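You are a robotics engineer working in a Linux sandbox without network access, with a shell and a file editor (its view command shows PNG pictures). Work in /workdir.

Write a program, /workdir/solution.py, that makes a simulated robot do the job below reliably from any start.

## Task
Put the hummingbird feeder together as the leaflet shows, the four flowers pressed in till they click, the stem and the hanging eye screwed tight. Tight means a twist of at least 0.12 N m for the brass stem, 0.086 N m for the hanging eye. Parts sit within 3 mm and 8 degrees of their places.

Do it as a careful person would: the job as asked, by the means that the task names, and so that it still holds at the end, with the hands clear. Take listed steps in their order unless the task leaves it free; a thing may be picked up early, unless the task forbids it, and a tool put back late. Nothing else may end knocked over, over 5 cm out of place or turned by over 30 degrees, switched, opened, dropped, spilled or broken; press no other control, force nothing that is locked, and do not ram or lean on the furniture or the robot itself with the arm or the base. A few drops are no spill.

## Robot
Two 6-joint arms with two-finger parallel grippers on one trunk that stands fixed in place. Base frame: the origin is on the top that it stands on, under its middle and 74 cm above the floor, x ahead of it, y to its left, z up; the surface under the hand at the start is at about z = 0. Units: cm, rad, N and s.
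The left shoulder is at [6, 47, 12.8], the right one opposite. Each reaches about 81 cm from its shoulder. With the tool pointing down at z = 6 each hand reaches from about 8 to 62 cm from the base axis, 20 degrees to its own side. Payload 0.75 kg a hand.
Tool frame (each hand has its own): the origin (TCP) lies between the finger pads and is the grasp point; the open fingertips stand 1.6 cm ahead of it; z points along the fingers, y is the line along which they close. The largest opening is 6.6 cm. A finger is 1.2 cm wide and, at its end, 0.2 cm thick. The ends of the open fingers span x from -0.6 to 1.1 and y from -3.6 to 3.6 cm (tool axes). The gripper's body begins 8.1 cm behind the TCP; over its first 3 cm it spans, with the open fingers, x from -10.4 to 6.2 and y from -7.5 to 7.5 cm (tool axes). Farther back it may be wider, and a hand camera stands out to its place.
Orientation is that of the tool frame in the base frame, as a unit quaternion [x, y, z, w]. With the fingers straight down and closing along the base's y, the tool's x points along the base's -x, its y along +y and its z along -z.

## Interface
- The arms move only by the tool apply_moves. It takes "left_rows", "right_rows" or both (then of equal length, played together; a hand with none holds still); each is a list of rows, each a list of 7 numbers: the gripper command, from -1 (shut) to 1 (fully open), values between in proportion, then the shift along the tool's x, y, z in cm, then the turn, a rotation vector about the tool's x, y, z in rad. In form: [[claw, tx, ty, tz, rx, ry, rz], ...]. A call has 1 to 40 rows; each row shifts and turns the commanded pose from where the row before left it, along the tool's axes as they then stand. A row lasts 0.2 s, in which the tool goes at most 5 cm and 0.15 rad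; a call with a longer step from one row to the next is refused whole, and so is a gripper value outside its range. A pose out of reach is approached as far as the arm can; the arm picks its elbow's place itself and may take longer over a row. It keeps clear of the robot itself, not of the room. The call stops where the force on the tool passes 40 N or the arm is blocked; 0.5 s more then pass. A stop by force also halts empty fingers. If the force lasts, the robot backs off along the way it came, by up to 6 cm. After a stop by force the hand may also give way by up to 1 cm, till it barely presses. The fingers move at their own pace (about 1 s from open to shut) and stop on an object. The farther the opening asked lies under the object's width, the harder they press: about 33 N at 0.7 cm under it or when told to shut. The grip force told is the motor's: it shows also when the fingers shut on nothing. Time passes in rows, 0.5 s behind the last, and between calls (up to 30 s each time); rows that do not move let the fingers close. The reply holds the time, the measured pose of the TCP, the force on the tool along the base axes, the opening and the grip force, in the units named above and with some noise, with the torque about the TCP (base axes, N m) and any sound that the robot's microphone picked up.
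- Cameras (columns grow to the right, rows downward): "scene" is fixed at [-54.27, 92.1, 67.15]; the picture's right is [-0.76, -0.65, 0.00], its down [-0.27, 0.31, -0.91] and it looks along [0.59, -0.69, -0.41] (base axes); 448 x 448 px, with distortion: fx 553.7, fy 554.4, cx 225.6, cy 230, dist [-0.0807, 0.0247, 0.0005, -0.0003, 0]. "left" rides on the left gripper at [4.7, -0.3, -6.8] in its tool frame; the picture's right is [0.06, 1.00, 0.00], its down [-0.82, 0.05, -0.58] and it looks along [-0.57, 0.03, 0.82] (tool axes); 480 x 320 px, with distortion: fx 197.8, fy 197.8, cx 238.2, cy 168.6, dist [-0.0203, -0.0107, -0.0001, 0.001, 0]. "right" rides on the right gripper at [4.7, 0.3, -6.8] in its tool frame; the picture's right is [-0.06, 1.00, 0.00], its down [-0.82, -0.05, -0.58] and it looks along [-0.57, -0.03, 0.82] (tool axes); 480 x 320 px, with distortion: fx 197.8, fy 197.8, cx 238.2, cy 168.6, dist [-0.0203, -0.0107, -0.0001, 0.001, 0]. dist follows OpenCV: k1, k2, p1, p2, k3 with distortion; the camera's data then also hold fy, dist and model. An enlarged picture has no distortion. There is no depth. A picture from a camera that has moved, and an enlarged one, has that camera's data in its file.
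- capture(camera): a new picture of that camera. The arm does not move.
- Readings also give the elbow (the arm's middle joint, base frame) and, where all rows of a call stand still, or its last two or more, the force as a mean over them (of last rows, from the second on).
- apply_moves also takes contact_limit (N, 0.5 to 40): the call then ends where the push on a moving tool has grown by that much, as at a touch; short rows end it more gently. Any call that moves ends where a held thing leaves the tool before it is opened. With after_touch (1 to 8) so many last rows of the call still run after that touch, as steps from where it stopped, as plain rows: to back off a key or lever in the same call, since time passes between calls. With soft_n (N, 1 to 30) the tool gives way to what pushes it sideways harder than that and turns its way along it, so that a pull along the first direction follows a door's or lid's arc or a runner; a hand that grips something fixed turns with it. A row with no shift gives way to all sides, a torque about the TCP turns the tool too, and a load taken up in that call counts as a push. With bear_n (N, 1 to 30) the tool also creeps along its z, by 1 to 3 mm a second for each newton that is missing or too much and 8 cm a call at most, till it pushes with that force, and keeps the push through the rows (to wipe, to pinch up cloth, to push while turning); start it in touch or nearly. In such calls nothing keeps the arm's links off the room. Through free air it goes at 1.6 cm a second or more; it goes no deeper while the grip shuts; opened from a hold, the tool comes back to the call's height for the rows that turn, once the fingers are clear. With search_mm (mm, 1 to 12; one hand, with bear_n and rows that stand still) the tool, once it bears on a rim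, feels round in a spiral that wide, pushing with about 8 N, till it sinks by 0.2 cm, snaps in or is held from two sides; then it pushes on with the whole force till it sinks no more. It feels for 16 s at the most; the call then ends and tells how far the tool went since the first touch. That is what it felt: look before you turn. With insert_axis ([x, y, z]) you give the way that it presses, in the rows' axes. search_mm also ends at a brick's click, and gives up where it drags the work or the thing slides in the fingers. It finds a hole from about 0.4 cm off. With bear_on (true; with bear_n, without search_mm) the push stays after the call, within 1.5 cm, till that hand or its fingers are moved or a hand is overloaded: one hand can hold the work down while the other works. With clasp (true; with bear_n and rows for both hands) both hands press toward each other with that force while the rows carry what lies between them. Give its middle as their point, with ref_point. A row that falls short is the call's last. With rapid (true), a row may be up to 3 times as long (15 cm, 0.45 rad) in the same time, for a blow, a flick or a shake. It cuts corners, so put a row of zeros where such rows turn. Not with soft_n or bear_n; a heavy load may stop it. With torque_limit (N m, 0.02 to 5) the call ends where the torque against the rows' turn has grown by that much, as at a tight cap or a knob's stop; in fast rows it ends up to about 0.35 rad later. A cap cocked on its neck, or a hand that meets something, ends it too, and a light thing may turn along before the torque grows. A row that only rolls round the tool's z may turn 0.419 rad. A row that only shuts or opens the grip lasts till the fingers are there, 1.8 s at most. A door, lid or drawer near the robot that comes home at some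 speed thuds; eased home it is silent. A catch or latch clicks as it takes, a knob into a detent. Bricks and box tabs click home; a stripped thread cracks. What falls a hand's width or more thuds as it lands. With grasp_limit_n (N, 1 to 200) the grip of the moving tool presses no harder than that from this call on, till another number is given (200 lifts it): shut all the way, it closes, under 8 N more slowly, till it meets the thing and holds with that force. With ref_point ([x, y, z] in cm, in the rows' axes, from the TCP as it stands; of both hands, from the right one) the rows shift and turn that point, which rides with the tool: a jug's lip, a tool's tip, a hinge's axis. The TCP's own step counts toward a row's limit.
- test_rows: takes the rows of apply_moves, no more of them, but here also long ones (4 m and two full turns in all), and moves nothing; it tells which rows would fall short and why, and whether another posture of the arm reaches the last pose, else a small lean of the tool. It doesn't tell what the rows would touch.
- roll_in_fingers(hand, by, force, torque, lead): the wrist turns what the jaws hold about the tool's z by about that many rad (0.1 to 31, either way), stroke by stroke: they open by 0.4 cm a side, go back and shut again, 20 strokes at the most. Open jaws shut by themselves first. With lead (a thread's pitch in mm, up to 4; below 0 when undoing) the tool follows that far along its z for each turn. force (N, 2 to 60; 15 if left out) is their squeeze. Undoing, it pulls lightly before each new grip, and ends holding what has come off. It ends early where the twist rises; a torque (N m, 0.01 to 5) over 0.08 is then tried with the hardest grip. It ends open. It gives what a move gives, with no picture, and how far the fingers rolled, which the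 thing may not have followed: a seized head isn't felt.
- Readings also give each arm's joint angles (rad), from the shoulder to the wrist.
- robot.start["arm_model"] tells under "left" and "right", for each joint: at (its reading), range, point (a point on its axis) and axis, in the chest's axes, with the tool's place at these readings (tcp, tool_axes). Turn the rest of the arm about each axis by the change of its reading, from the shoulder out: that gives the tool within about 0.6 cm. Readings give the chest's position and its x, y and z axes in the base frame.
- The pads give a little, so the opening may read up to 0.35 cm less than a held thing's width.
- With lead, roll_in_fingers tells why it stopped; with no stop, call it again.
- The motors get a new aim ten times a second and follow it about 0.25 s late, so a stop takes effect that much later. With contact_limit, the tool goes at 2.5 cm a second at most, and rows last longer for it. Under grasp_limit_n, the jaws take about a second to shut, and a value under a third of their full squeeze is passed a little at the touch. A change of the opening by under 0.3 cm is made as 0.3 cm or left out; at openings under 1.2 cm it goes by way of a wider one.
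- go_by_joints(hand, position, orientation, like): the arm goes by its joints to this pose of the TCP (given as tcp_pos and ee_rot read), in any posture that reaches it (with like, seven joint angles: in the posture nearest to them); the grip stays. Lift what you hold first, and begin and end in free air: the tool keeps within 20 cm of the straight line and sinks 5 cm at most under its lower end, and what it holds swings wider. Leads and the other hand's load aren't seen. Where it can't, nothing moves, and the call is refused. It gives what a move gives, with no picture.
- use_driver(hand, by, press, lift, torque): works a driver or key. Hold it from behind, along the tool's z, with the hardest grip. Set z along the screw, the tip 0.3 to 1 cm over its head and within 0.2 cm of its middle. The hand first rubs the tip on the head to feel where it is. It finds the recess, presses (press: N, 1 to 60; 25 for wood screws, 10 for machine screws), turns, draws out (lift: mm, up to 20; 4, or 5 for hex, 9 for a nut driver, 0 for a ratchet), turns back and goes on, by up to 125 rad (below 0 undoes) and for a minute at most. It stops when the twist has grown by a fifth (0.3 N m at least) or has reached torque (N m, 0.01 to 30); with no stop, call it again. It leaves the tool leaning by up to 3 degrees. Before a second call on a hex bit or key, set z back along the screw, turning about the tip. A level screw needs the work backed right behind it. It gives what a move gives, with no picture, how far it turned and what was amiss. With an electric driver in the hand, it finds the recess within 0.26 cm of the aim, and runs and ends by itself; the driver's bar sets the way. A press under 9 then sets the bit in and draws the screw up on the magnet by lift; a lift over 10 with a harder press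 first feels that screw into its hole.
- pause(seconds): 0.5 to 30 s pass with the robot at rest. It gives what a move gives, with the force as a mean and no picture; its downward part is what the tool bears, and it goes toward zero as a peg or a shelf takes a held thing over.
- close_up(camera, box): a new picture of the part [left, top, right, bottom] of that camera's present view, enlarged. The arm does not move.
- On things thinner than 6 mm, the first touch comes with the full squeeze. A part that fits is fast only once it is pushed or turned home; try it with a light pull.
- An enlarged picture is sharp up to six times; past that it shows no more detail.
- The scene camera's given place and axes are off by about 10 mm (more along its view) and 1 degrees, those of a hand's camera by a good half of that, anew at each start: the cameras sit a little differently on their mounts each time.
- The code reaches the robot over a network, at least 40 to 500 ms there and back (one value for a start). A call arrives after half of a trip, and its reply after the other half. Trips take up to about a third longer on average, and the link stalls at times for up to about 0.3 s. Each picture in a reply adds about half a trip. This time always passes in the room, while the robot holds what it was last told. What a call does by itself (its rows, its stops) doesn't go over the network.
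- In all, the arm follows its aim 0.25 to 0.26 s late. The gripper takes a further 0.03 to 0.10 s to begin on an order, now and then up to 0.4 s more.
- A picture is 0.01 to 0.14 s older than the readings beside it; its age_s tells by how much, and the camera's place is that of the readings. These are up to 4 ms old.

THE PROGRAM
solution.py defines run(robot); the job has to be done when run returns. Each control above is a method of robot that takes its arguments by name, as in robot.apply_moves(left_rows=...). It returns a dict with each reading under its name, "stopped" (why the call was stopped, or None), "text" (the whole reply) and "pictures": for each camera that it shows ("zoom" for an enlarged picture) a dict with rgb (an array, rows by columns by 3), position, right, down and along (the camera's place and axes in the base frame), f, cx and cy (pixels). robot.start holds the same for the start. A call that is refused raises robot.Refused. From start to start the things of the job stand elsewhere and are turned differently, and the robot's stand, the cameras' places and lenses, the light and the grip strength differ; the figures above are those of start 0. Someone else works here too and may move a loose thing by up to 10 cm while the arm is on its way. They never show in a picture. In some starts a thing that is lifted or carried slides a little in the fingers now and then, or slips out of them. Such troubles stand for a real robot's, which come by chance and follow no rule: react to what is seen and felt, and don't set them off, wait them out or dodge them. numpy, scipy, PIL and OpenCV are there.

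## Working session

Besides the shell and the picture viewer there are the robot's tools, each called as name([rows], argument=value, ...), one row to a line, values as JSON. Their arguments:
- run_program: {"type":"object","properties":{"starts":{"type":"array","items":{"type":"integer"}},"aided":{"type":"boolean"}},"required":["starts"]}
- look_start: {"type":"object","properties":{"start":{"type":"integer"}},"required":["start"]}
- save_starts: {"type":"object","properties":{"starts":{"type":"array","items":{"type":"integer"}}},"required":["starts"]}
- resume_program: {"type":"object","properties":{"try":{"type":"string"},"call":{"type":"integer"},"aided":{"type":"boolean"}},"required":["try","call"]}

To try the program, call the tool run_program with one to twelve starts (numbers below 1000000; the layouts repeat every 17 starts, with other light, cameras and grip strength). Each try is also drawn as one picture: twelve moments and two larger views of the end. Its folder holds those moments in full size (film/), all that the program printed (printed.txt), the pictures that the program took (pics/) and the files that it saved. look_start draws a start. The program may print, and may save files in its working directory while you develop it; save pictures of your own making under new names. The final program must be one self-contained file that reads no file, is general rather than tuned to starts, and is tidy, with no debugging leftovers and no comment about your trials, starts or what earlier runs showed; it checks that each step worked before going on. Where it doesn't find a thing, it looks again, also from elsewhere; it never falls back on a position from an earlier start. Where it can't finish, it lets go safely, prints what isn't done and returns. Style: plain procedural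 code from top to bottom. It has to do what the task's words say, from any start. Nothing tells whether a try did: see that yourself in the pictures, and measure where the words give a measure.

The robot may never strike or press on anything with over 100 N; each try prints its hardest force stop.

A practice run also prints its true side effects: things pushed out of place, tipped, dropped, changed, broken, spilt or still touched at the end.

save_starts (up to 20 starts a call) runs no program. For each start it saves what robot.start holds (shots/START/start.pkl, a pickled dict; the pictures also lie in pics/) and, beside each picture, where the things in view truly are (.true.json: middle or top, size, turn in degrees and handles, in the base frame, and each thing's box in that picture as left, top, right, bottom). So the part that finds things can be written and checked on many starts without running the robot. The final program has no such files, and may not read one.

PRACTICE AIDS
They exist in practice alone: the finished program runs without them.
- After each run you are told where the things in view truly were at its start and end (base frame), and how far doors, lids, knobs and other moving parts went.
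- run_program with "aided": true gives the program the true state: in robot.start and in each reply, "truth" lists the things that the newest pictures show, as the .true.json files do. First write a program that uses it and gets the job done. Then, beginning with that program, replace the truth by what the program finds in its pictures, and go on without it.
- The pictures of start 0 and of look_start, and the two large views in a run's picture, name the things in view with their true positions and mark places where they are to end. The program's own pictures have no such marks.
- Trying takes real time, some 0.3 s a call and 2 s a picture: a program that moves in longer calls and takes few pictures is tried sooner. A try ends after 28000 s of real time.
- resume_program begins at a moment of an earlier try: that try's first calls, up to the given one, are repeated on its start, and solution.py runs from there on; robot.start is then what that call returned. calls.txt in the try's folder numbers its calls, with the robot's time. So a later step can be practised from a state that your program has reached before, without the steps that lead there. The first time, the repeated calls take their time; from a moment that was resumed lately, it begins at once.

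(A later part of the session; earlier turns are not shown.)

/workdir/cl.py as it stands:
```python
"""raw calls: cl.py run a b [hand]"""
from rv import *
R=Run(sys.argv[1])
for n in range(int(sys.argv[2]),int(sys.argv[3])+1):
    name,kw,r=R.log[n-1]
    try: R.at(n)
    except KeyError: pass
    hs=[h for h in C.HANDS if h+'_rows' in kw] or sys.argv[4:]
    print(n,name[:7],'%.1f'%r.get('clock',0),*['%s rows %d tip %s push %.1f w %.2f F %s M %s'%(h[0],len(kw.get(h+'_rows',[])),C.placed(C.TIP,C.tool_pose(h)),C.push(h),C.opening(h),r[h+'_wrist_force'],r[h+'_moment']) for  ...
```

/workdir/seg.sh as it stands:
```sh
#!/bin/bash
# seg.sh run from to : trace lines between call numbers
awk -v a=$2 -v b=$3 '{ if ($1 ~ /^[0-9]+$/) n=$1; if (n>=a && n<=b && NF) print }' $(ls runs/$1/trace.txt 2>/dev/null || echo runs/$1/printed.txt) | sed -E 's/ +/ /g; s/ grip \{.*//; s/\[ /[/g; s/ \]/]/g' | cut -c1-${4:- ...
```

run_program(starts=[30,37,38,39,40,45,46,47,48,49,50,61], aided=true)

```text
start 30: the program ran to its end; ended at 2018 s after 1380 calls; force stops 0; side effects: none; picture: runs/056_start30/film.png
truly, at the start (base frame, cm): nectar dish middle [31.1, -3.4, 3.0], turned -98.0 degrees; feeder cover middle [16.9, 19.9, 1.4], turned -4.0 degrees; ant moat middle [3.1, -23.6, 1.0], turned 74.0 degrees; feeder flower middle [43.4, -20.9, 1.1], turned -13.0 degrees; feeder flower middle [37.9, -17.0, 1.1], turned -67.0 degrees; feeder flower middle [18.4, -15.2, 1.1], turned 68.0 degrees; feeder flower middle [31.7, -15.6, 1.1], turned -121.0 degrees; brass stem middle [29.3, -26.5, 7.3], turned 90.0 degrees; hanging eye middle [34.7, -41.2, 0.7], turned -50.0 degrees; small drying block middle [26.5, -30.5, 1.3], turned -90.0 degrees
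truly, at the end (base frame, cm): nectar dish middle [17.2, 1.8, 3.0], turned 117.0 degrees; feeder cover middle [17.1, 1.7, 3.4], turned -20.0 degrees; ant moat middle [17.2, 1.8, 14.3], turned -102.0 degrees; feeder flower middle [21.6, 0.2, 3.4], turned 4.0 degrees; feeder flower middle [12.7, 3.3, 3.4], turned -165.0 degrees; feeder flower middle [18.7, 6.2, 3.4], turned 56.0 degrees; feeder flower middle [15.6, -2.7, 3.4], turned -114.0 degrees; brass stem middle [17.2, 1.8, 10.5], turned 152.0 degrees; hanging eye middle [17.2, 1.8, 17.5], turned 102.0 degrees; small drying block middle [26.6, -30.4, 1.3], turned -90.0 degrees
172 Setback: the right arm was stopped: stopped in row 2 (right hand): the held thing left the tool; the commanded pose is now the measured one
1380 The feeder is put together.
1380 calls 1380 real 3251 cpu 185 clock 2017.6

start 37: the program ran to its end; ended at 1798 s after 1180 calls; force stops 0; side effects: none; picture: runs/056_start37/film.png
truly, at the start (base frame, cm): nectar dish middle [23.5, 5.5, 3.0], turned -93.0 degrees; feeder cover middle [23.2, 34.6, 1.4], turned -171.0 degrees; ant moat middle [9.2, -27.4, 1.0], turned -17.0 degrees; feeder flower middle [16.0, -15.4, 1.1], turned 33.0 degrees; feeder flower middle [21.1, -37.4, 1.1], turned 41.0 degrees; feeder flower middle [17.9, -28.0, 1.1], turned 112.0 degrees; feeder flower middle [10.0, -7.8, 1.1], turned -168.0 degrees; brass stem middle [30.5, -17.4, 7.3], turned 87.0 degrees; hanging eye middle [37.1, -22.7, 0.7], turned -11.0 degrees; small drying block middle [27.5, -21.2, 1.3], turned -93.0 degrees; feeder leaflet middle [60.2, 13.3, 13.3], turned -87.0 degrees
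truly, at the end (base frame, cm): nectar dish middle [20.3, 0.7, 3.0], turned -20.0 degrees; feeder cover middle [20.3, 0.6, 3.5], turned -177.0 degrees; ant moat middle [20.3, 0.7, 14.3], turned 110.0 degrees; feeder flower middle [20.5, -4.1, 3.4], turned 55.0 degrees; feeder flower middle [15.6, 0.4, 3.4], turned 38.0 degrees; feeder flower middle [25.0, 0.9, 3.4], turned -132.0 degrees; feeder flower middle [20.0, 5.3, 3.4], turned 112.0 degrees; brass stem middle [20.3, 0.7, 10.5], turned -128.0 degrees; hanging eye middle [20.3, 0.7, 17.5], turned -40.0 degrees; small drying block middle [27.5, -21.2, 1.3], turned -93.0 degrees; feeder leaflet middle [60.2, 13.3, 13.3], turned -87.0 degrees
1180 The feeder is put together.
1180 calls 1180 real 2597 cpu 95 clock 1798.0

start 38: the program ran to its end; ended at 2268 s after 1365 calls; force stops 0; side effects: none; picture: runs/056_start38/film.png
truly, at the start (base frame, cm): nectar dish middle [33.5, 3.1, 3.0], turned -95.0 degrees; feeder cover middle [23.8, 30.0, 1.4], turned -24.0 degrees; ant moat middle [40.7, -23.2, 1.0], turned 21.0 degrees; feeder flower middle [12.0, -19.7, 1.1], turned -59.0 degrees; feeder flower middle [21.3, 2.7, 1.1], turned 32.0 degrees; feeder flower middle [7.7, 3.3, 1.1], turned 65.0 degrees; feeder flower middle [30.7, -37.3, 1.1], turned -75.0 degrees; brass stem middle [29.3, -16.5, 7.3], turned 90.0 degrees; hanging eye middle [17.5, -16.3, 0.7], turned -5.0 degrees; small drying block middle [26.5, -20.5, 1.3], turned -90.0 degrees
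truly, at the end (base frame, cm): nectar dish middle [19.6, -0.1, 3.0], turned -39.0 degrees; feeder cover middle [19.6, -0.2, 3.4], turned -13.0 degrees; ant moat middle [19.6, -0.1, 14.3], turned 28.0 degrees; feeder flower middle [18.5, -4.8, 3.4], turned -34.0 degrees; feeder flower middle [20.6, 4.4, 3.4], turned -18.0 degrees; feeder flower middle [24.1, -1.2, 3.4], turned 92.0 degrees; feeder flower middle [15.0, 0.9, 3.4], turned 146.0 degrees; brass stem middle [19.6, -0.1, 10.5], turned 59.0 degrees; hanging eye middle [19.6, -0.1, 17.5], turned 149.0 degrees; small drying block middle [26.5, -20.3, 1.3], turned -90.0 degrees
237 Setback: the flower is not where it was
443 Setback: no hand can get at the flower
1365 The feeder is put together.
1365 calls 1365 real 3056 cpu 169 clock 2268.0

start 39: the program ran to its end; ended at 2414 s after 1526 calls; force stops 0; side effects: none; picture: runs/056_start39/film.png
truly, at the start (base frame, cm): nectar dish middle [21.1, 3.8, 3.0], turned 73.0 degrees; feeder cover middle [19.2, 28.9, 1.4], turned -88.0 degrees; ant moat middle [42.6, 6.0, 1.0], turned 175.0 degrees; feeder flower middle [37.1, -16.7, 1.1], turned 137.0 degrees; feeder flower middle [37.4, -9.3, 1.1], turned 28.0 degrees; feeder flower middle [4.7, -18.8, 1.1], turned 24.0 degrees; brass stem middle [29.3, -16.5, 7.3], turned 90.0 degrees; hanging eye middle [28.3, -33.8, 0.7], turned 65.0 degrees; small drying block middle [26.5, -20.5, 1.3], turned -90.0 degrees; feeder leaflet middle [59.8, -2.0, 13.3], turned -85.0 degrees
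truly, at the end (base frame, cm): nectar dish middle [18.6, -0.7, 3.0], turned 159.0 degrees; feeder cover middle [18.5, -0.7, 3.4], turned -113.0 degrees; ant moat middle [18.6, -0.8, 14.3], turned -21.0 degrees; feeder flower middle [20.4, 3.6, 3.4], turned 49.0 degrees; feeder flower middle [16.7, -5.0, 3.4], turned 68.0 degrees; feeder flower middle [14.2, 1.1, 3.4], turned -69.0 degrees; brass stem middle [18.6, -0.7, 10.5], turned 53.0 degrees; hanging eye middle [18.6, -0.7, 17.5], turned 102.0 degrees; small drying block middle [26.5, -20.5, 1.3], turned -90.0 degrees
342 Setback: the flower is not where it was
460 Setback: the fingers missed the flower
982 Setback: the pictures disagree on how the eye lies
1526 The feeder is put together.
1526 calls 1526 real 3085 cpu 184 clock 2414.2

start 40: the program ran to its end; ended at 1652 s after 1226 calls; force stops 0; side effects: none; picture: runs/056_start40/film.png
truly, at the start (base frame, cm): nectar dish middle [18.4, 4.9, 3.0], turned -67.0 degrees; feeder cover middle [31.2, 31.6, 1.4], turned 5.0 degrees; ant moat middle [36.9, -24.2, 1.0], turned 144.0 degrees; feeder flower middle [16.7, -11.2, 1.1], turned -28.0 degrees; feeder flower middle [40.0, -12.2, 1.1], turned 125.0 degrees; feeder flower middle [39.3, 2.9, 1.1], turned -11.0 degrees; feeder flower middle [10.5, -15.4, 1.1], turned 0.0 degrees; brass stem middle [29.3, -16.5, 7.3], turned 90.0 degrees; hanging eye middle [25.1, -19.7, 2.3], turned 88.0 degrees; small drying block middle [26.5, -20.5, 1.3], turned -90.0 degrees; feeder leaflet middle [60.4, -0.5, 13.3], turned -95.0 degrees
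truly, at the end (base frame, cm): nectar dish middle [20.0, 0.2, 3.0], turned -125.0 degrees; feeder cover middle [19.9, 0.2, 3.4], turned 4.0 degrees; ant moat middle [20.1, 0.2, 14.3], turned -73.0 degrees; feeder flower middle [15.3, -0.1, 3.4], turned -103.0 degrees; feeder flower middle [24.6, 0.5, 3.4], turned -108.0 degrees; feeder flower middle [19.6, 4.9, 3.4], turned -57.0 degrees; feeder flower middle [20.3, -4.5, 3.4], turned 16.0 degrees; brass stem middle [20.0, 0.2, 10.5], turned -132.0 degrees; hanging eye middle [20.0, 0.2, 17.5], turned 123.0 degrees; small drying block middle [26.5, -20.5, 1.3], turned -90.0 degrees
70 While lifting: the left arm was stopped: stopped in row 3 (left hand): the held thing left the tool; the commanded pose is now the measured one
1226 The feeder is put together.
1226 calls 1226 real 2602 cpu 98 clock 1651.7

start 45: the program ran to its end; ended at 2040 s after 1220 calls; force stops 0; side effects: none; picture: runs/056_start45/film.png
truly, at the start (base frame, cm): nectar dish middle [14.1, 6.0, 3.0], turned -6.0 degrees; feeder cover middle [31.2, 39.2, 1.4], turned -97.0 degrees; ant moat middle [27.7, 17.2, 1.0], turned -164.0 degrees; feeder flower middle [30.9, -1.1, 1.1], turned 76.0 degrees; feeder flower middle [32.6, -21.2, 1.1], turned 167.0 degrees; feeder flower middle [41.4, -7.5, 1.1], turned -51.0 degrees; feeder flower middle [11.2, -19.3, 1.1], turned 74.0 degrees; brass stem middle [26.2, -13.1, 7.3], turned 94.0 degrees; hanging eye middle [20.0, -25.1, 2.3], turned -175.0 degrees; feeder leaflet middle [56.2, 3.5, 13.3], turned -91.0 degrees; small drying block middle [23.7, -17.3, 1.3], turned -86.0 degrees
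truly, at the end (base frame, cm): nectar dish middle [18.0, -0.6, 3.0], turned 24.0 degrees; feeder cover middle [18.0, -0.7, 3.4], turned -97.0 degrees; ant moat middle [18.0, -0.6, 14.3], turned 128.0 degrees; feeder flower middle [13.3, -0.1, 3.4], turned 43.0 degrees; feeder flower middle [18.5, 4.0, 3.4], turned -92.0 degrees; feeder flower middle [22.6, -1.3, 3.4], turned -46.0 degrees; feeder flower middle [17.4, -5.3, 3.4], turned 88.0 degrees; brass stem middle [18.0, -0.6, 10.5], turned -159.0 degrees; hanging eye middle [18.0, -0.6, 17.5], turned -79.0 degrees; small drying block middle [23.7, -17.7, 1.3], turned -85.0 degrees; feeder leaflet middle [56.2, 3.5, 13.3], turned -91.0 degrees
1220 The feeder is put together.
1220 calls 1220 real 2949 cpu 129 clock 2039.8

start 46: the program ran to its end; ended at 1156 s after 474 calls; force stops 0; side effects: none; picture: runs/056_start46/film.png
truly, at the start (base frame, cm): nectar dish middle [39.2, 6.8, 3.0], turned -109.0 degrees; feeder cover middle [27.3, 30.4, 1.4], turned -157.0 degrees; ant moat middle [42.1, -25.8, 1.0], turned 107.0 degrees; feeder flower middle [38.6, -11.4, 1.1], turned 92.0 degrees; feeder flower middle [23.3, 14.5, 1.1], turned 86.0 degrees; feeder flower middle [26.6, 1.7, 1.1], turned -38.0 degrees; feeder flower middle [18.6, 3.7, 1.1], turned 42.0 degrees; brass stem middle [27.4, -13.2, 7.3], turned 96.0 degrees; hanging eye middle [13.6, -14.9, 0.7], turned -54.0 degrees; small drying block middle [25.0, -17.4, 1.3], turned -84.0 degrees; feeder leaflet middle [60.9, 6.1, 13.3], turned -90.0 degrees
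truly, at the end (base frame, cm): nectar dish middle [19.6, 1.5, 3.0], turned -34.0 degrees; feeder cover middle [27.6, 20.4, 1.9], turned 177.0 degrees; ant moat middle [42.1, -25.8, 1.0], turned 107.0 degrees; feeder flower middle [38.6, -11.4, 1.1], turned 92.0 degrees; feeder flower middle [22.9, 13.7, 1.0], turned 74.0 degrees; feeder flower middle [37.1, -19.5, 1.1], turned -24.0 degrees; feeder flower middle [40.6, -37.3, 0.9], turned 92.0 degrees; brass stem middle [27.4, -13.2, 7.3], turned 96.0 degrees; hanging eye middle [13.6, -14.9, 0.7], turned -54.0 degrees; small drying block middle [25.0, -17.4, 1.3], turned -84.0 degrees
57 Setback: the flower is not where it was
251 Setback: the left arm was stopped: stopped in row 11 (left hand): the held thing left the tool; the commanded pose is now the measured one
310 Setback: no hand can get at the flower
364 Setback: no hand can get at the flower
418 Setback: no hand can get at the flower
472 Setback: no hand can get at the flower
474 Not done: dish, cover, flower, stem, moat, eye
474 calls 474 real 1384 cpu 287 clock 1156.0

start 47: the program ran to its end; ended at 2436 s after 1290 calls; force stops 1, the hardest at 40 N; side effects: none; picture: runs/056_start47/film.png
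truly, at the start (base frame, cm): nectar dish middle [31.1, -3.4, 3.0], turned -98.0 degrees; feeder cover middle [16.9, 19.9, 1.4], turned -4.0 degrees; ant moat middle [3.1, -23.6, 1.0], turned 74.0 degrees; feeder flower middle [43.4, -20.9, 1.1], turned -13.0 degrees; feeder flower middle [37.9, -17.0, 1.1], turned -67.0 degrees; feeder flower middle [18.4, -15.2, 1.1], turned 68.0 degrees; feeder flower middle [31.7, -15.7, 1.1], turned -121.0 degrees; brass stem middle [29.3, -26.5, 7.3], turned 90.0 degrees; hanging eye middle [34.7, -41.2, 0.7], turned -50.0 degrees; small drying block middle [26.5, -30.5, 1.3], turned -90.0 degrees; feeder leaflet middle [60.7, -3.6, 13.3], turned -90.0 degrees
truly, at the end (base frame, cm): feeder cover middle [17.2, -3.4, 3.4], turned 10.0 degrees; ant moat middle [17.3, -3.5, 14.3], turned -100.0 degrees; feeder flower middle [16.4, 1.2, 3.4], turned 104.0 degrees; feeder flower middle [12.6, -4.2, 3.4], turned -101.0 degrees; feeder flower middle [18.1, -8.0, 3.4], turned 90.0 degrees; brass stem middle [17.3, -3.4, 10.5], turned -149.0 degrees; hanging eye middle [17.3, -3.4, 17.5], turned -68.0 degrees; small drying block middle [26.6, -30.4, 1.3], turned -90.0 degrees
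790 Setback: the right arm was stopped: stopped in row 2 (left hand): the force on the tool passed its limit at 40 N (the readings are from after the stop); the commanded pos
1290 The feeder is put together.
1290 calls 1290 real 3695 cpu 131 clock 2435.2

start 48: the program ran to its end; ended at 2288 s after 1379 calls; force stops 0; side effects: none; picture: runs/056_start48/film.png
truly, at the start (base frame, cm): nectar dish middle [27.0, 7.7, 3.0], turned -91.0 degrees; feeder cover middle [26.9, 34.7, 1.4], turned 40.0 degrees; ant moat middle [40.7, -12.8, 1.0], turned 109.0 degrees; feeder flower middle [2.5, -23.5, 1.1], turned 142.0 degrees; feeder flower middle [22.0, -2.4, 1.3], turned -162.0 degrees; feeder flower middle [34.5, -23.5, 1.1], turned -4.0 degrees; brass stem middle [25.1, -11.3, 7.3], turned 88.0 degrees; hanging eye middle [27.3, -4.2, 1.1], turned 53.0 degrees; small drying block middle [22.2, -15.2, 1.3], turned -92.0 degrees; feeder leaflet middle [57.8, -2.7, 13.3], turned -88.0 degrees
truly, at the end (base frame, cm): nectar dish middle [17.3, 2.4, 3.0], turned -28.0 degrees; feeder cover middle [17.3, 2.3, 3.4], turned 8.0 degrees; ant moat middle [17.3, 2.4, 14.3], turned 94.0 degrees; feeder flower middle [12.6, 1.7, 3.4], turned -15.0 degrees; feeder flower middle [17.9, -2.3, 3.4], turned 169.0 degrees; feeder flower middle [16.7, 7.0, 3.4], turned 23.0 degrees; feeder flower middle [21.9, 3.0, 3.4], turned 101.0 degrees; brass stem middle [17.3, 2.4, 10.5], turned 164.0 degrees; hanging eye middle [17.3, 2.4, 17.5], turned 152.0 degrees; small drying block middle [22.2, -15.3, 1.3], turned -92.0 degrees
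216 Setback: the left arm was stopped: stopped in row 9 (left hand): the held thing left the tool; the commanded pose is now the measured one
1379 The feeder is put together.
1379 calls 1379 real 3072 cpu 166 clock 2287.7

start 49: the program ran to its end; ended at 2456 s after 1409 calls; force stops 0; side effects: none; picture: runs/056_start49/film.png
truly, at the start (base frame, cm): nectar dish middle [32.2, 6.5, 3.0], turned -84.0 degrees; feeder cover middle [24.5, 30.3, 1.4], turned 146.0 degrees; ant moat middle [45.0, -20.4, 1.0], turned 124.0 degrees; feeder flower middle [7.1, -18.1, 1.1], turned -81.0 degrees; feeder flower middle [33.0, -5.9, 1.1], turned 166.0 degrees; feeder flower middle [45.1, -1.3, 1.1], turned -83.0 degrees; feeder flower middle [10.5, -5.1, 1.1], turned -167.0 degrees; brass stem middle [29.3, -16.5, 7.3], turned 90.0 degrees; hanging eye middle [18.9, 6.6, 0.7], turned 105.0 degrees; small drying block middle [26.5, -20.5, 1.3], turned -90.0 degrees; feeder leaflet middle [61.2, -4.6, 13.3], turned -87.0 degrees
truly, at the end (base frame, cm): nectar dish middle [21.4, 1.3, 3.0], turned -20.0 degrees; feeder cover middle [21.4, 1.3, 3.4], turned -180.0 degrees; ant moat middle [21.4, 1.3, 14.3], turned -139.0 degrees; feeder flower middle [21.4, -3.4, 3.4], turned -65.0 degrees; feeder flower middle [16.7, 1.2, 3.4], turned 34.0 degrees; feeder flower middle [21.3, 6.0, 3.4], turned -117.0 degrees; feeder flower middle [26.1, 1.3, 3.4], turned 13.0 degrees; brass stem middle [21.4, 1.3, 10.5], turned 168.0 degrees; hanging eye middle [21.4, 1.3, 17.5], turned 15.0 degrees; small drying block middle [26.6, -20.4, 1.3], turned -90.0 degrees
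337 Setback: the fingers do not hold the flower as they should
1409 The feeder is put together.
1409 calls 1409 real 3336 cpu 156 clock 2455.4

start 50: the program ran to its end; ended at 2333 s after 1353 calls; force stops 0; side effects: none; picture: runs/056_start50/film.png
truly, at the start (base frame, cm): nectar dish middle [15.6, -2.3, 3.0], turned -94.0 degrees; feeder cover middle [4.1, 24.2, 1.4], turned -131.0 degrees; ant moat middle [22.2, -17.4, 1.0], turned 43.0 degrees; feeder flower middle [26.9, 7.9, 1.1], turned 102.0 degrees; feeder flower middle [25.0, -33.5, 1.1], turned 69.0 degrees; feeder flower middle [-6.7, -25.4, 1.1], turned -41.0 degrees; feeder flower middle [25.6, -38.9, 1.1], turned -37.0 degrees; brass stem middle [13.8, -19.4, 7.3], turned 92.0 degrees; hanging eye middle [-0.7, -22.5, 0.7], turned -25.0 degrees; feeder leaflet middle [44.2, -13.3, 13.3], turned -85.0 degrees; small drying block middle [11.1, -23.5, 1.3], turned -88.0 degrees
truly, at the end (base frame, cm): nectar dish middle [15.5, 0.0, 3.0], turned 142.0 degrees; feeder cover middle [15.5, 0.0, 3.5], turned 76.0 degrees; ant moat middle [15.6, 0.0, 14.3], turned -150.0 degrees; feeder flower middle [16.6, 4.5, 3.4], turned -29.0 degrees; feeder flower middle [10.9, 1.2, 3.4], turned -22.0 degrees; feeder flower middle [14.3, -4.6, 3.4], turned -33.0 degrees; feeder flower middle [20.0, -1.2, 3.4], turned 124.0 degrees; brass stem middle [15.5, 0.0, 10.5], turned 159.0 degrees; hanging eye middle [15.5, 0.0, 17.5], turned 149.0 degrees; feeder leaflet middle [44.2, -13.3, 13.3], turned -85.0 degrees; small drying block middle [11.2, -23.4, 1.3], turned -88.0 degrees
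58 Setback: the dish is not where it was
1353 The feeder is put together.
1353 calls 1353 real 3394 cpu 175 clock 2333.1

start 61: the program ran to its end; ended at 2271 s after 1299 calls; force stops 0; side effects: none; picture: runs/056_start61/film.png
truly, at the start (base frame, cm): nectar dish middle [28.5, 10.6, 3.0], turned 154.0 degrees; feeder cover middle [31.3, 41.4, 1.4], turned -100.0 degrees; ant moat middle [43.1, 6.4, 1.0], turned 172.0 degrees; feeder flower middle [26.2, -4.5, 1.1], turned -30.0 degrees; feeder flower middle [13.8, -19.8, 1.1], turned -19.0 degrees; feeder flower middle [44.3, -10.6, 1.1], turned -151.0 degrees; feeder flower middle [35.3, -3.6, 1.1], turned -101.0 degrees; brass stem middle [31.1, -15.7, 7.3], turned 95.0 degrees; hanging eye middle [15.2, -0.8, 0.7], turned 180.0 degrees; small drying block middle [28.7, -20.0, 1.3], turned -85.0 degrees; feeder leaflet middle [60.4, 3.8, 13.3], turned -96.0 degrees
truly, at the end (base frame, cm): nectar dish middle [19.0, -1.2, 3.0], turned -138.0 degrees; feeder cover middle [19.0, -1.3, 3.4], turned -105.0 degrees; ant moat middle [19.0, -1.2, 14.3], turned 39.0 degrees; feeder flower middle [23.5, -2.5, 3.4], turned 160.0 degrees; feeder flower middle [17.8, -5.8, 3.4], turned -25.0 degrees; feeder flower middle [20.2, 3.3, 3.4], turned -36.0 degrees; feeder flower middle [14.5, -0.1, 3.4], turned 173.0 degrees; brass stem middle [19.0, -1.2, 10.5], turned -147.0 degrees; hanging eye middle [19.0, -1.2, 17.5], turned 106.0 degrees; small drying block middle [28.7, -19.9, 1.3], turned -85.0 degrees
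1299 The feeder is put together.
1299 calls 1299 real 3206 cpu 109 clock 2270.6
```

```bash
cd /workdir; grep -c "put together" d1.txt; grep -c "^--" d1.txt; grep -v "^   site\|^-- [0-9]* The feeder is put" d1.txt | cut -c1-130 | uniq -c | head -70
```

```text
84
85
      1 -- 101 Setback: no hand can get at the eye
      2 Setback: no hand can get at the eye
      1 Not done: dish, cover, flower, stem, moat, eye
      1       ELB set_flower>take>grasp>go 54.84290993108104
      1       ELB set_flower>take>grasp 54.94189839009779
      1       ELB set_flower>take>lift>go 54.84290993108097
      1       ELB set_flower>enter>travel>go 53.94557800503959
      1       ELB set_flower>take>grasp>go 53.364597939102254
      1       ELB set_flower>take>grasp 53.435334233083104
      1       ELB set_flower>take>lift>go 53.36459793910222
      1       ELB set_flower>enter>travel>go 52.882840725954516
      1       ELB set_flower>take>grasp 52.82141100731587
      1       ELB set_flower>take>grasp>go 52.761999406383254
      1       ELB set_flower>take>lift>go 52.76199940638323
      1       ELB set_flower>take>grasp>go 52.57586763931988
      1       ELB set_flower>take>grasp 52.643304780709066
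      1       ELB set_flower>take>lift>go 52.57586763931987
      1       ELB set_flower>take>grasp>go 53.42147883540521
      1       ELB set_flower>take>grasp 53.495203587049254
      1       ELB set_flower>take>lift>go 53.42147883540521
      1       ELB set_flower>enter>travel>go 52.50155578963801
      1       ELB fit_moat>take>grasp>go 55.25367521121266
      1       ELB fit_moat>take>grasp 55.38099008133462
      1       ELB fit_moat>take>lift>go 55.253675211212574
      1       ELB fit_moat>enter>travel>go 53.62921706051502
      1       ELB set_flower>take>grasp>go 52.96020256113887
      1       ELB set_flower>take>grasp 53.03338881896452
      1       ELB set_flower>take>lift>go 52.960202561138885
      1       ELB set_flower>enter>travel>go 52.624564777100176
      1       ELB set_flower>enter>travel>go 52.89130576952488
      1       ELB set_flower>take>grasp>go 52.54899772723954
      1       ELB set_flower>take>grasp 52.61022261363493
      1       ELB set_flower>take>lift>go 52.548997727239545
      1       ELB set_flower>take>grasp>go 53.40799336916844
      1       ELB set_flower>take>grasp 53.48229368698584
      1       ELB set_flower>take>lift>go 53.407993369168395
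      1       ELB set_flower>enter>travel>go 53.46154770902258
      1       ELB set_flower>enter>travel>go 52.583116467739856
      1       ELB set_flower>enter>travel>go 54.01111139693181
      1       ELB set_flower>take>grasp 52.509186531225225
      1       ELB set_flower>take>grasp>go 54.488132727076255
      1       ELB set_flower>take>grasp 54.57286783757986
      1       ELB set_flower>take>lift>go 54.48813272707624
      1       ELB set_flower>enter>travel>go 54.309370107959936
      1 -- 182 Setback: the left arm finds no way
      1 The feeder is put together.
```

```bash
cd /workdir; echo --46; ./seg.sh 056_start46 232 312 200 | grep -v "sink\|sight_st"; echo --39;  ./seg.sh 056_start39 425 462 130;  ./seg.sh 056_start39 925 984 130 | grep -v sink; echo --47; ./seg.sh 056_start47 765 792 130;  python3 cl.py 056_start47 786 791 -b | cut -c1-230
```

```text
--46
 233 500 identify: left 1.41 cover [27.56 30.12 1.42] t0 | true t0 err [0.26 -0.28 0.02]
 246 513 sight_held: 0.56 cover [28.3 29.42 4.35] t6 | true t6 err [0.3 -0.28 0.05] held [0.29 0.02 2.93] ax [-0.01 -0.]
 246 513 take: L tip [28.27 29.44 4.38] push -2.7 w 3.43 True skew 0.01 foot [0.29 0.02 2.93]
 249 523 enter cover
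 251 524 stopped: stopped in row 11 (left hand): the held thing left the tool; the commanded pose is now the
 251 528 PRINT Setback: the left arm was stopped: stopped in row 11 (left hand): the held thing left the tool; the commanded pose is now the measured one
 251 528 free_hands =====
 258 546 look_around =====
 310 667 look_around: cover4[28 20] dish0[20 1] moat1[42 -26] stem0[28 -13] flower0[39 -12] flower0[37 -20] flower62[41 -38] eye87[14 -15] flower52[23 13]
 310 667 set_dish =====
 310 667 choose_site: [19.75 1.23 0.]
 310 667 take flower
 310 667 nudge flower
 310 667 PRINT Setback: no hand can get at the flower
 310 667 free_hands =====
 312 698 look_around =====
--39
 426 720 sight_held: 0.81 flower [18.71 1.66 6.25] t3 | true t2 err [0.11 -0.14 -0.05] held [-0.4 0.02 2.69] ax [0.35 -0.]
 426 720 sight_feeder: 0.65 cover [19.95 -0.06 3.36] t1 | true t0 err [0.15 -0.06 -0.14] lean [0. -0.02]
 426 720 aim: move [2.73 -0.04 -1.97] true z -1.90
 435 731 sink: True gap 0.04 R tip [18.07 4.49 4.2] push -0.7 w 2.69
 437 734 press_flower =====
 443 742 sight_feeder: 0.66 cover [19.96 -0.03 3.44] t1 | true t0 err [0.16 -0.03 -0.06] lean [0. -0.01]
 443 742 sight_standing: 0.85 flower [18.07 4.27 3.53] t0 | true t0 err [0.07 -0.13 0.03]
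 456 757 heard: snap
 460 762 sink: True gap -0.10 R tip [18.18 4.08 3.43] push 0.0 w 0.00
 460 762 PRINT Setback: the fingers missed the flower
 460 762 free_hands =====
 938 1509 sight_feeder: 0.62 cover [19.33 -0.67 3.42] t0 | true t0 err [0.13 -0.07 -0.08] lean [0.01 -0.]
 938 1509 sight_standing: 0.84 moat [19.4 -0.68 14.25] t1 | true t0 err [0.1 -0.08 -0.05]
 938 1509 fit_screw =====
 938 1509 take eye
 945 1527 identify: right 1.63 eye [28.78 -33.71 0.29] t97 | true t104 err [0.48 0.09 -0.41]
 945 1527 nudge eye
 945 1527 best_push: right [25.22 -32.89 1.94] [29.78 -35.52 1.94]
 951 1542 identify: right 1.65 eye [28.7 -33.79 0.52] t103 | true t104 err [0.4 0.01 -0.18]
 957 1558 identify: right 1.60 eye [28.78 -33.74 0.44] t102 | true t104 err [0.48 0.06 -0.26]
 963 1577 identify: right 1.22 eye [28.67 -33.69 0.8] t99 | true t104 err [0.37 0.11 0.1]
 963 1577 nudge eye
 963 1577 best_push: right [25.1 -33.49 1.94] [30.19 -34.85 1.94]
 970 1601 identify: right 1.66 eye [28.69 -33.8 0.41] t99 | true t104 err [0.39 0. -0.29]
 976 1616 identify: right 1.60 eye [28.78 -33.73 0.42] t102 | true t104 err [0.48 0.07 -0.28]
 982 1634 identify: right 1.15 eye [28.75 -33.72 0.86] t98 | true t104 err [0.45 0.08 0.16]
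 982 1634 PRINT Setback: the pictures disagree on how the eye lies
 982 1634 free_hands =====
--47
 774 1512 sink: False gap 1.65 L tip [21.16 3.47 3.65] push 15.1 w 0.00
 777 1514 sight_held: 0.71 eye [17.45 -0.75 20.64] t1 | true t0 err [0.75 0.05 -0.06] held [0.35 0.06 1.84] ax [0.01 0.01]
 777 1514 sight_feeder: 0.60 cover [18.88 -1.28 3.4] t0 | true t0 err [0.78 0.12 -0.1] lean [0. -0.]
 777 1514 aim: move [1.54 -0.18 -2.34] true [1.51 -0.21 -2.4]
 790 1534 stopped: stopped in row 2 (left hand): the force on the tool passed its limit at 40 N (the readings
 790 1536 PRINT Setback: the right arm was stopped: stopped in row 2 (left hand): the force on the tool passed its limit at 40 N (
 790 1536 free_hands =====
786 apply_m 1530.1 l rows 0 tip [21.12  3.26  3.65] push 12.4 w 0.00 F [-0.6, 1.1, 12.5] M [-0.09, -0.33, 0.18] r rows 2 tip [18.81 -1.37 17.29] push 2.9 w 1.74 F [-0.1, -1.9, 3.3] M [-0.29, -0.02, 0.0] 
787 apply_m 1531.5 l rows 0 tip [21.11  3.26  3.65] push 14.8 w 0.00 F [-0.3, 1.6, 15.0] M [-0.11, -0.26, 0.13] r rows 2 tip [18.8  -1.34 16.92] push 1.5 w 1.74 F [-1.5, -5.9, 0.4] M [0.18, -0.03, 0.02] 
788 apply_m 1532.9 l rows 0 tip [21.11  3.26  3.66] push 13.0 w 0.00 F [0.7, 1.0, 13.1] M [-0.09, -0.22, 0.11] r rows 2 tip [18.8  -1.34 16.87] push 2.7 w 1.74 F [-1.1, 0.2, 3.4] M [-0.3, 0.1, -0.06] 
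789 apply_m 1534.2 l rows 0 tip [21.11  3.25  3.66] push 15.6 w 0.00 F [-2.1, 1.6, 15.9] M [-0.12, -0.37, 0.14] r rows 2 tip [18.81 -1.31 16.43] push -1.4 w 1.74 F [-3.4, -13.0, -3.6] M [0.33, -0.08, -0.01] 
790 apply_m 1536.0 l rows 0 tip [21.05  3.21  3.67] push 0.5 w 0.00 F [-0.3, 1.3, 0.5] M [-0.07, -0.09, 0.1] r rows 2 tip [18.73 -1.32 16.14] push 6.3 w 1.74 F [2.0, 8.9, 7.9] M [-0.31, 0.0, -0.05] stopped in row 2 (left hand): th
791 apply_m 1537.7 l rows 0 tip [21.2   3.    4.31] push 3.9 w 0.00 F [0.2, -1.6, 3.8] M [-0.02, 0.02, 0.05] r rows 4 tip [18.73 -1.49 20.06] push -6.1 w 1.74 F [-3.0, -11.6, -9.1] M [0.36, -0.09, 0.03] 
```

```bash
cd /workdir && wc -l src/* && cat build.sh && grep -n "^def " src/h_room* src/i_handling* src/j_assembly* src/z_run*
```

```text
    86 src/a_head.py
   227 src/b_arm.py
   169 src/c_pictures.py
   108 src/d_shapes.py
    88 src/dev.py
   142 src/e_fitting.py
   136 src/f_calibration.py
   208 src/g_finding.py
   153 src/h_room.py
   303 src/i_handling.py
   430 src/j_assembly.py
   110 src/z_run.py
  2160 total
#!/bin/bash
# ./build.sh [extra.py]  -> dev build; ./build.sh final -> final build
cd /workdir
if [ "$1" = final ]; then cat src/[a-z]_*.py > solution.py; else cat src/[a-z]_*.py $1 src/dev.py > solution.py; fi
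cat src/[a-z]_*.py > core.py
python3 -m py_compile solution.py
src/h_room.py:13:def arm_points(hand, q, width, load=None):
src/h_room.py:26:def height_map(skip=None, planned=()):
src/h_room.py:35:def obstacles(hand=None, skip=None, planned=()):
src/h_room.py:43:def gaps_to_arm(arm, points):
src/h_room.py:47:def gaps(around, points):
src/h_room.py:57:def strain(hand, q):
src/h_room.py:65:def effort(hand, pos, rot, width, around):
src/h_room.py:79:def cheapest(hand, pos, rot, width, extra=0.0, skip=None):
src/h_room.py:86:def lifted(hand, pose, by):
src/h_room.py:93:def load_of(hand):
src/h_room.py:97:def travel(hand, goal):
src/h_room.py:126:def park_pose(hand):
src/h_room.py:130:def park(hand):
src/h_room.py:135:def land(hand, goal, point, clear, limit=11, step=0.6, below=0.0):
src/h_room.py:142:def ease(hand):
src/h_room.py:149:def press(hand, force):
src/i_handling.py:18:def grip_poses(kind, pose, yaw, tilt):
src/i_handling.py:27:def best_grip(kind, pose, around, hovering=None):
src/i_handling.py:55:def grip_cost(part, planned=()):
src/i_handling.py:59:def identify(hand, part):
src/i_handling.py:69:def least_share(kind):
src/i_handling.py:74:def sight_standing(views, part):
src/i_handling.py:83:def surprise(part, pose):
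src/i_handling.py:92:def sight_held(view, part, also=()):
src/i_handling.py:109:def check_grip(part):
src/i_handling.py:114:def look_from_above(hand, part, grip_pose):
src/i_handling.py:121:def best_push(part, hands):
src/i_handling.py:141:def nudge(part):
src/i_handling.py:156:def hover(part):
src/i_handling.py:174:def grasp(part, grip):
src/i_handling.py:193:def lift(part):
src/i_handling.py:215:def take(part):
src/i_handling.py:225:def skew_of(part):
src/i_handling.py:231:def let_go(hand, part):
src/i_handling.py:239:def withdraw(hand):
src/i_handling.py:244:def lying_after(kind, pose):
src/i_handling.py:252:def put_down(hand, part, spots):
src/i_handling.py:279:def put_aside(hand, part):
src/i_handling.py:289:def loose(kind):
src/i_handling.py:293:def fetch(kind):
src/j_assembly.py:20:def fitted(kind=None):
src/j_assembly.py:24:def note_feeder(pose):
src/j_assembly.py:31:def note_fitted(part, spot):
src/j_assembly.py:37:def feeder_shape():
src/j_assembly.py:41:def cover_turn(pose, view):
src/j_assembly.py:48:def sight_feeder(views, within=1.5):
src/j_assembly.py:70:def watch(hand):
src/j_assembly.py:78:def sight_across(view, part):
src/j_assembly.py:88:def aim(hand, part, entry, viewer):
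src/j_assembly.py:103:def hold_feeder(hand):
src/j_assembly.py:119:def enter(hand, part, spot, yaws, viewer):
src/j_assembly.py:147:def on_thread(kind, turns):
src/j_assembly.py:152:def in_line(part, felt):
src/j_assembly.py:163:def choose_site():
src/j_assembly.py:183:def in_the_way(part):
src/j_assembly.py:188:def must_move(part):
src/j_assembly.py:196:def set_dish():
src/j_assembly.py:214:def fit_cover():
src/j_assembly.py:228:def clicked():
src/j_assembly.py:232:def set_flower():
src/j_assembly.py:246:def press_flower(flower):
src/j_assembly.py:271:def fit_flower():
src/j_assembly.py:279:def wound_back(hand, kind):
src/j_assembly.py:284:def screwing_grip(hand, part, pose):
src/j_assembly.py:292:def regrip(hand, part):
src/j_assembly.py:310:def screw_down(hand, part):
src/j_assembly.py:333:def twist(hand):
src/j_assembly.py:338:def swing_round(hand, point, yaws):
src/j_assembly.py:359:def tighten_stem(hand, stem):
src/j_assembly.py:378:def tighten_eye(hand, eye):
src/j_assembly.py:394:def fit_screw(kind):
src/j_assembly.py:418:def fit_moat():
src/z_run.py:10:def begin(robot):
src/z_run.py:20:def fly(hand, goal):
src/z_run.py:24:def survey():
src/z_run.py:37:def highest_first():
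src/z_run.py:41:def free_hands():
src/z_run.py:64:def still_seated(part, views):
src/z_run.py:69:def look_around():
src/z_run.py:85:def undone():
src/z_run.py:89:def run(robot):
```

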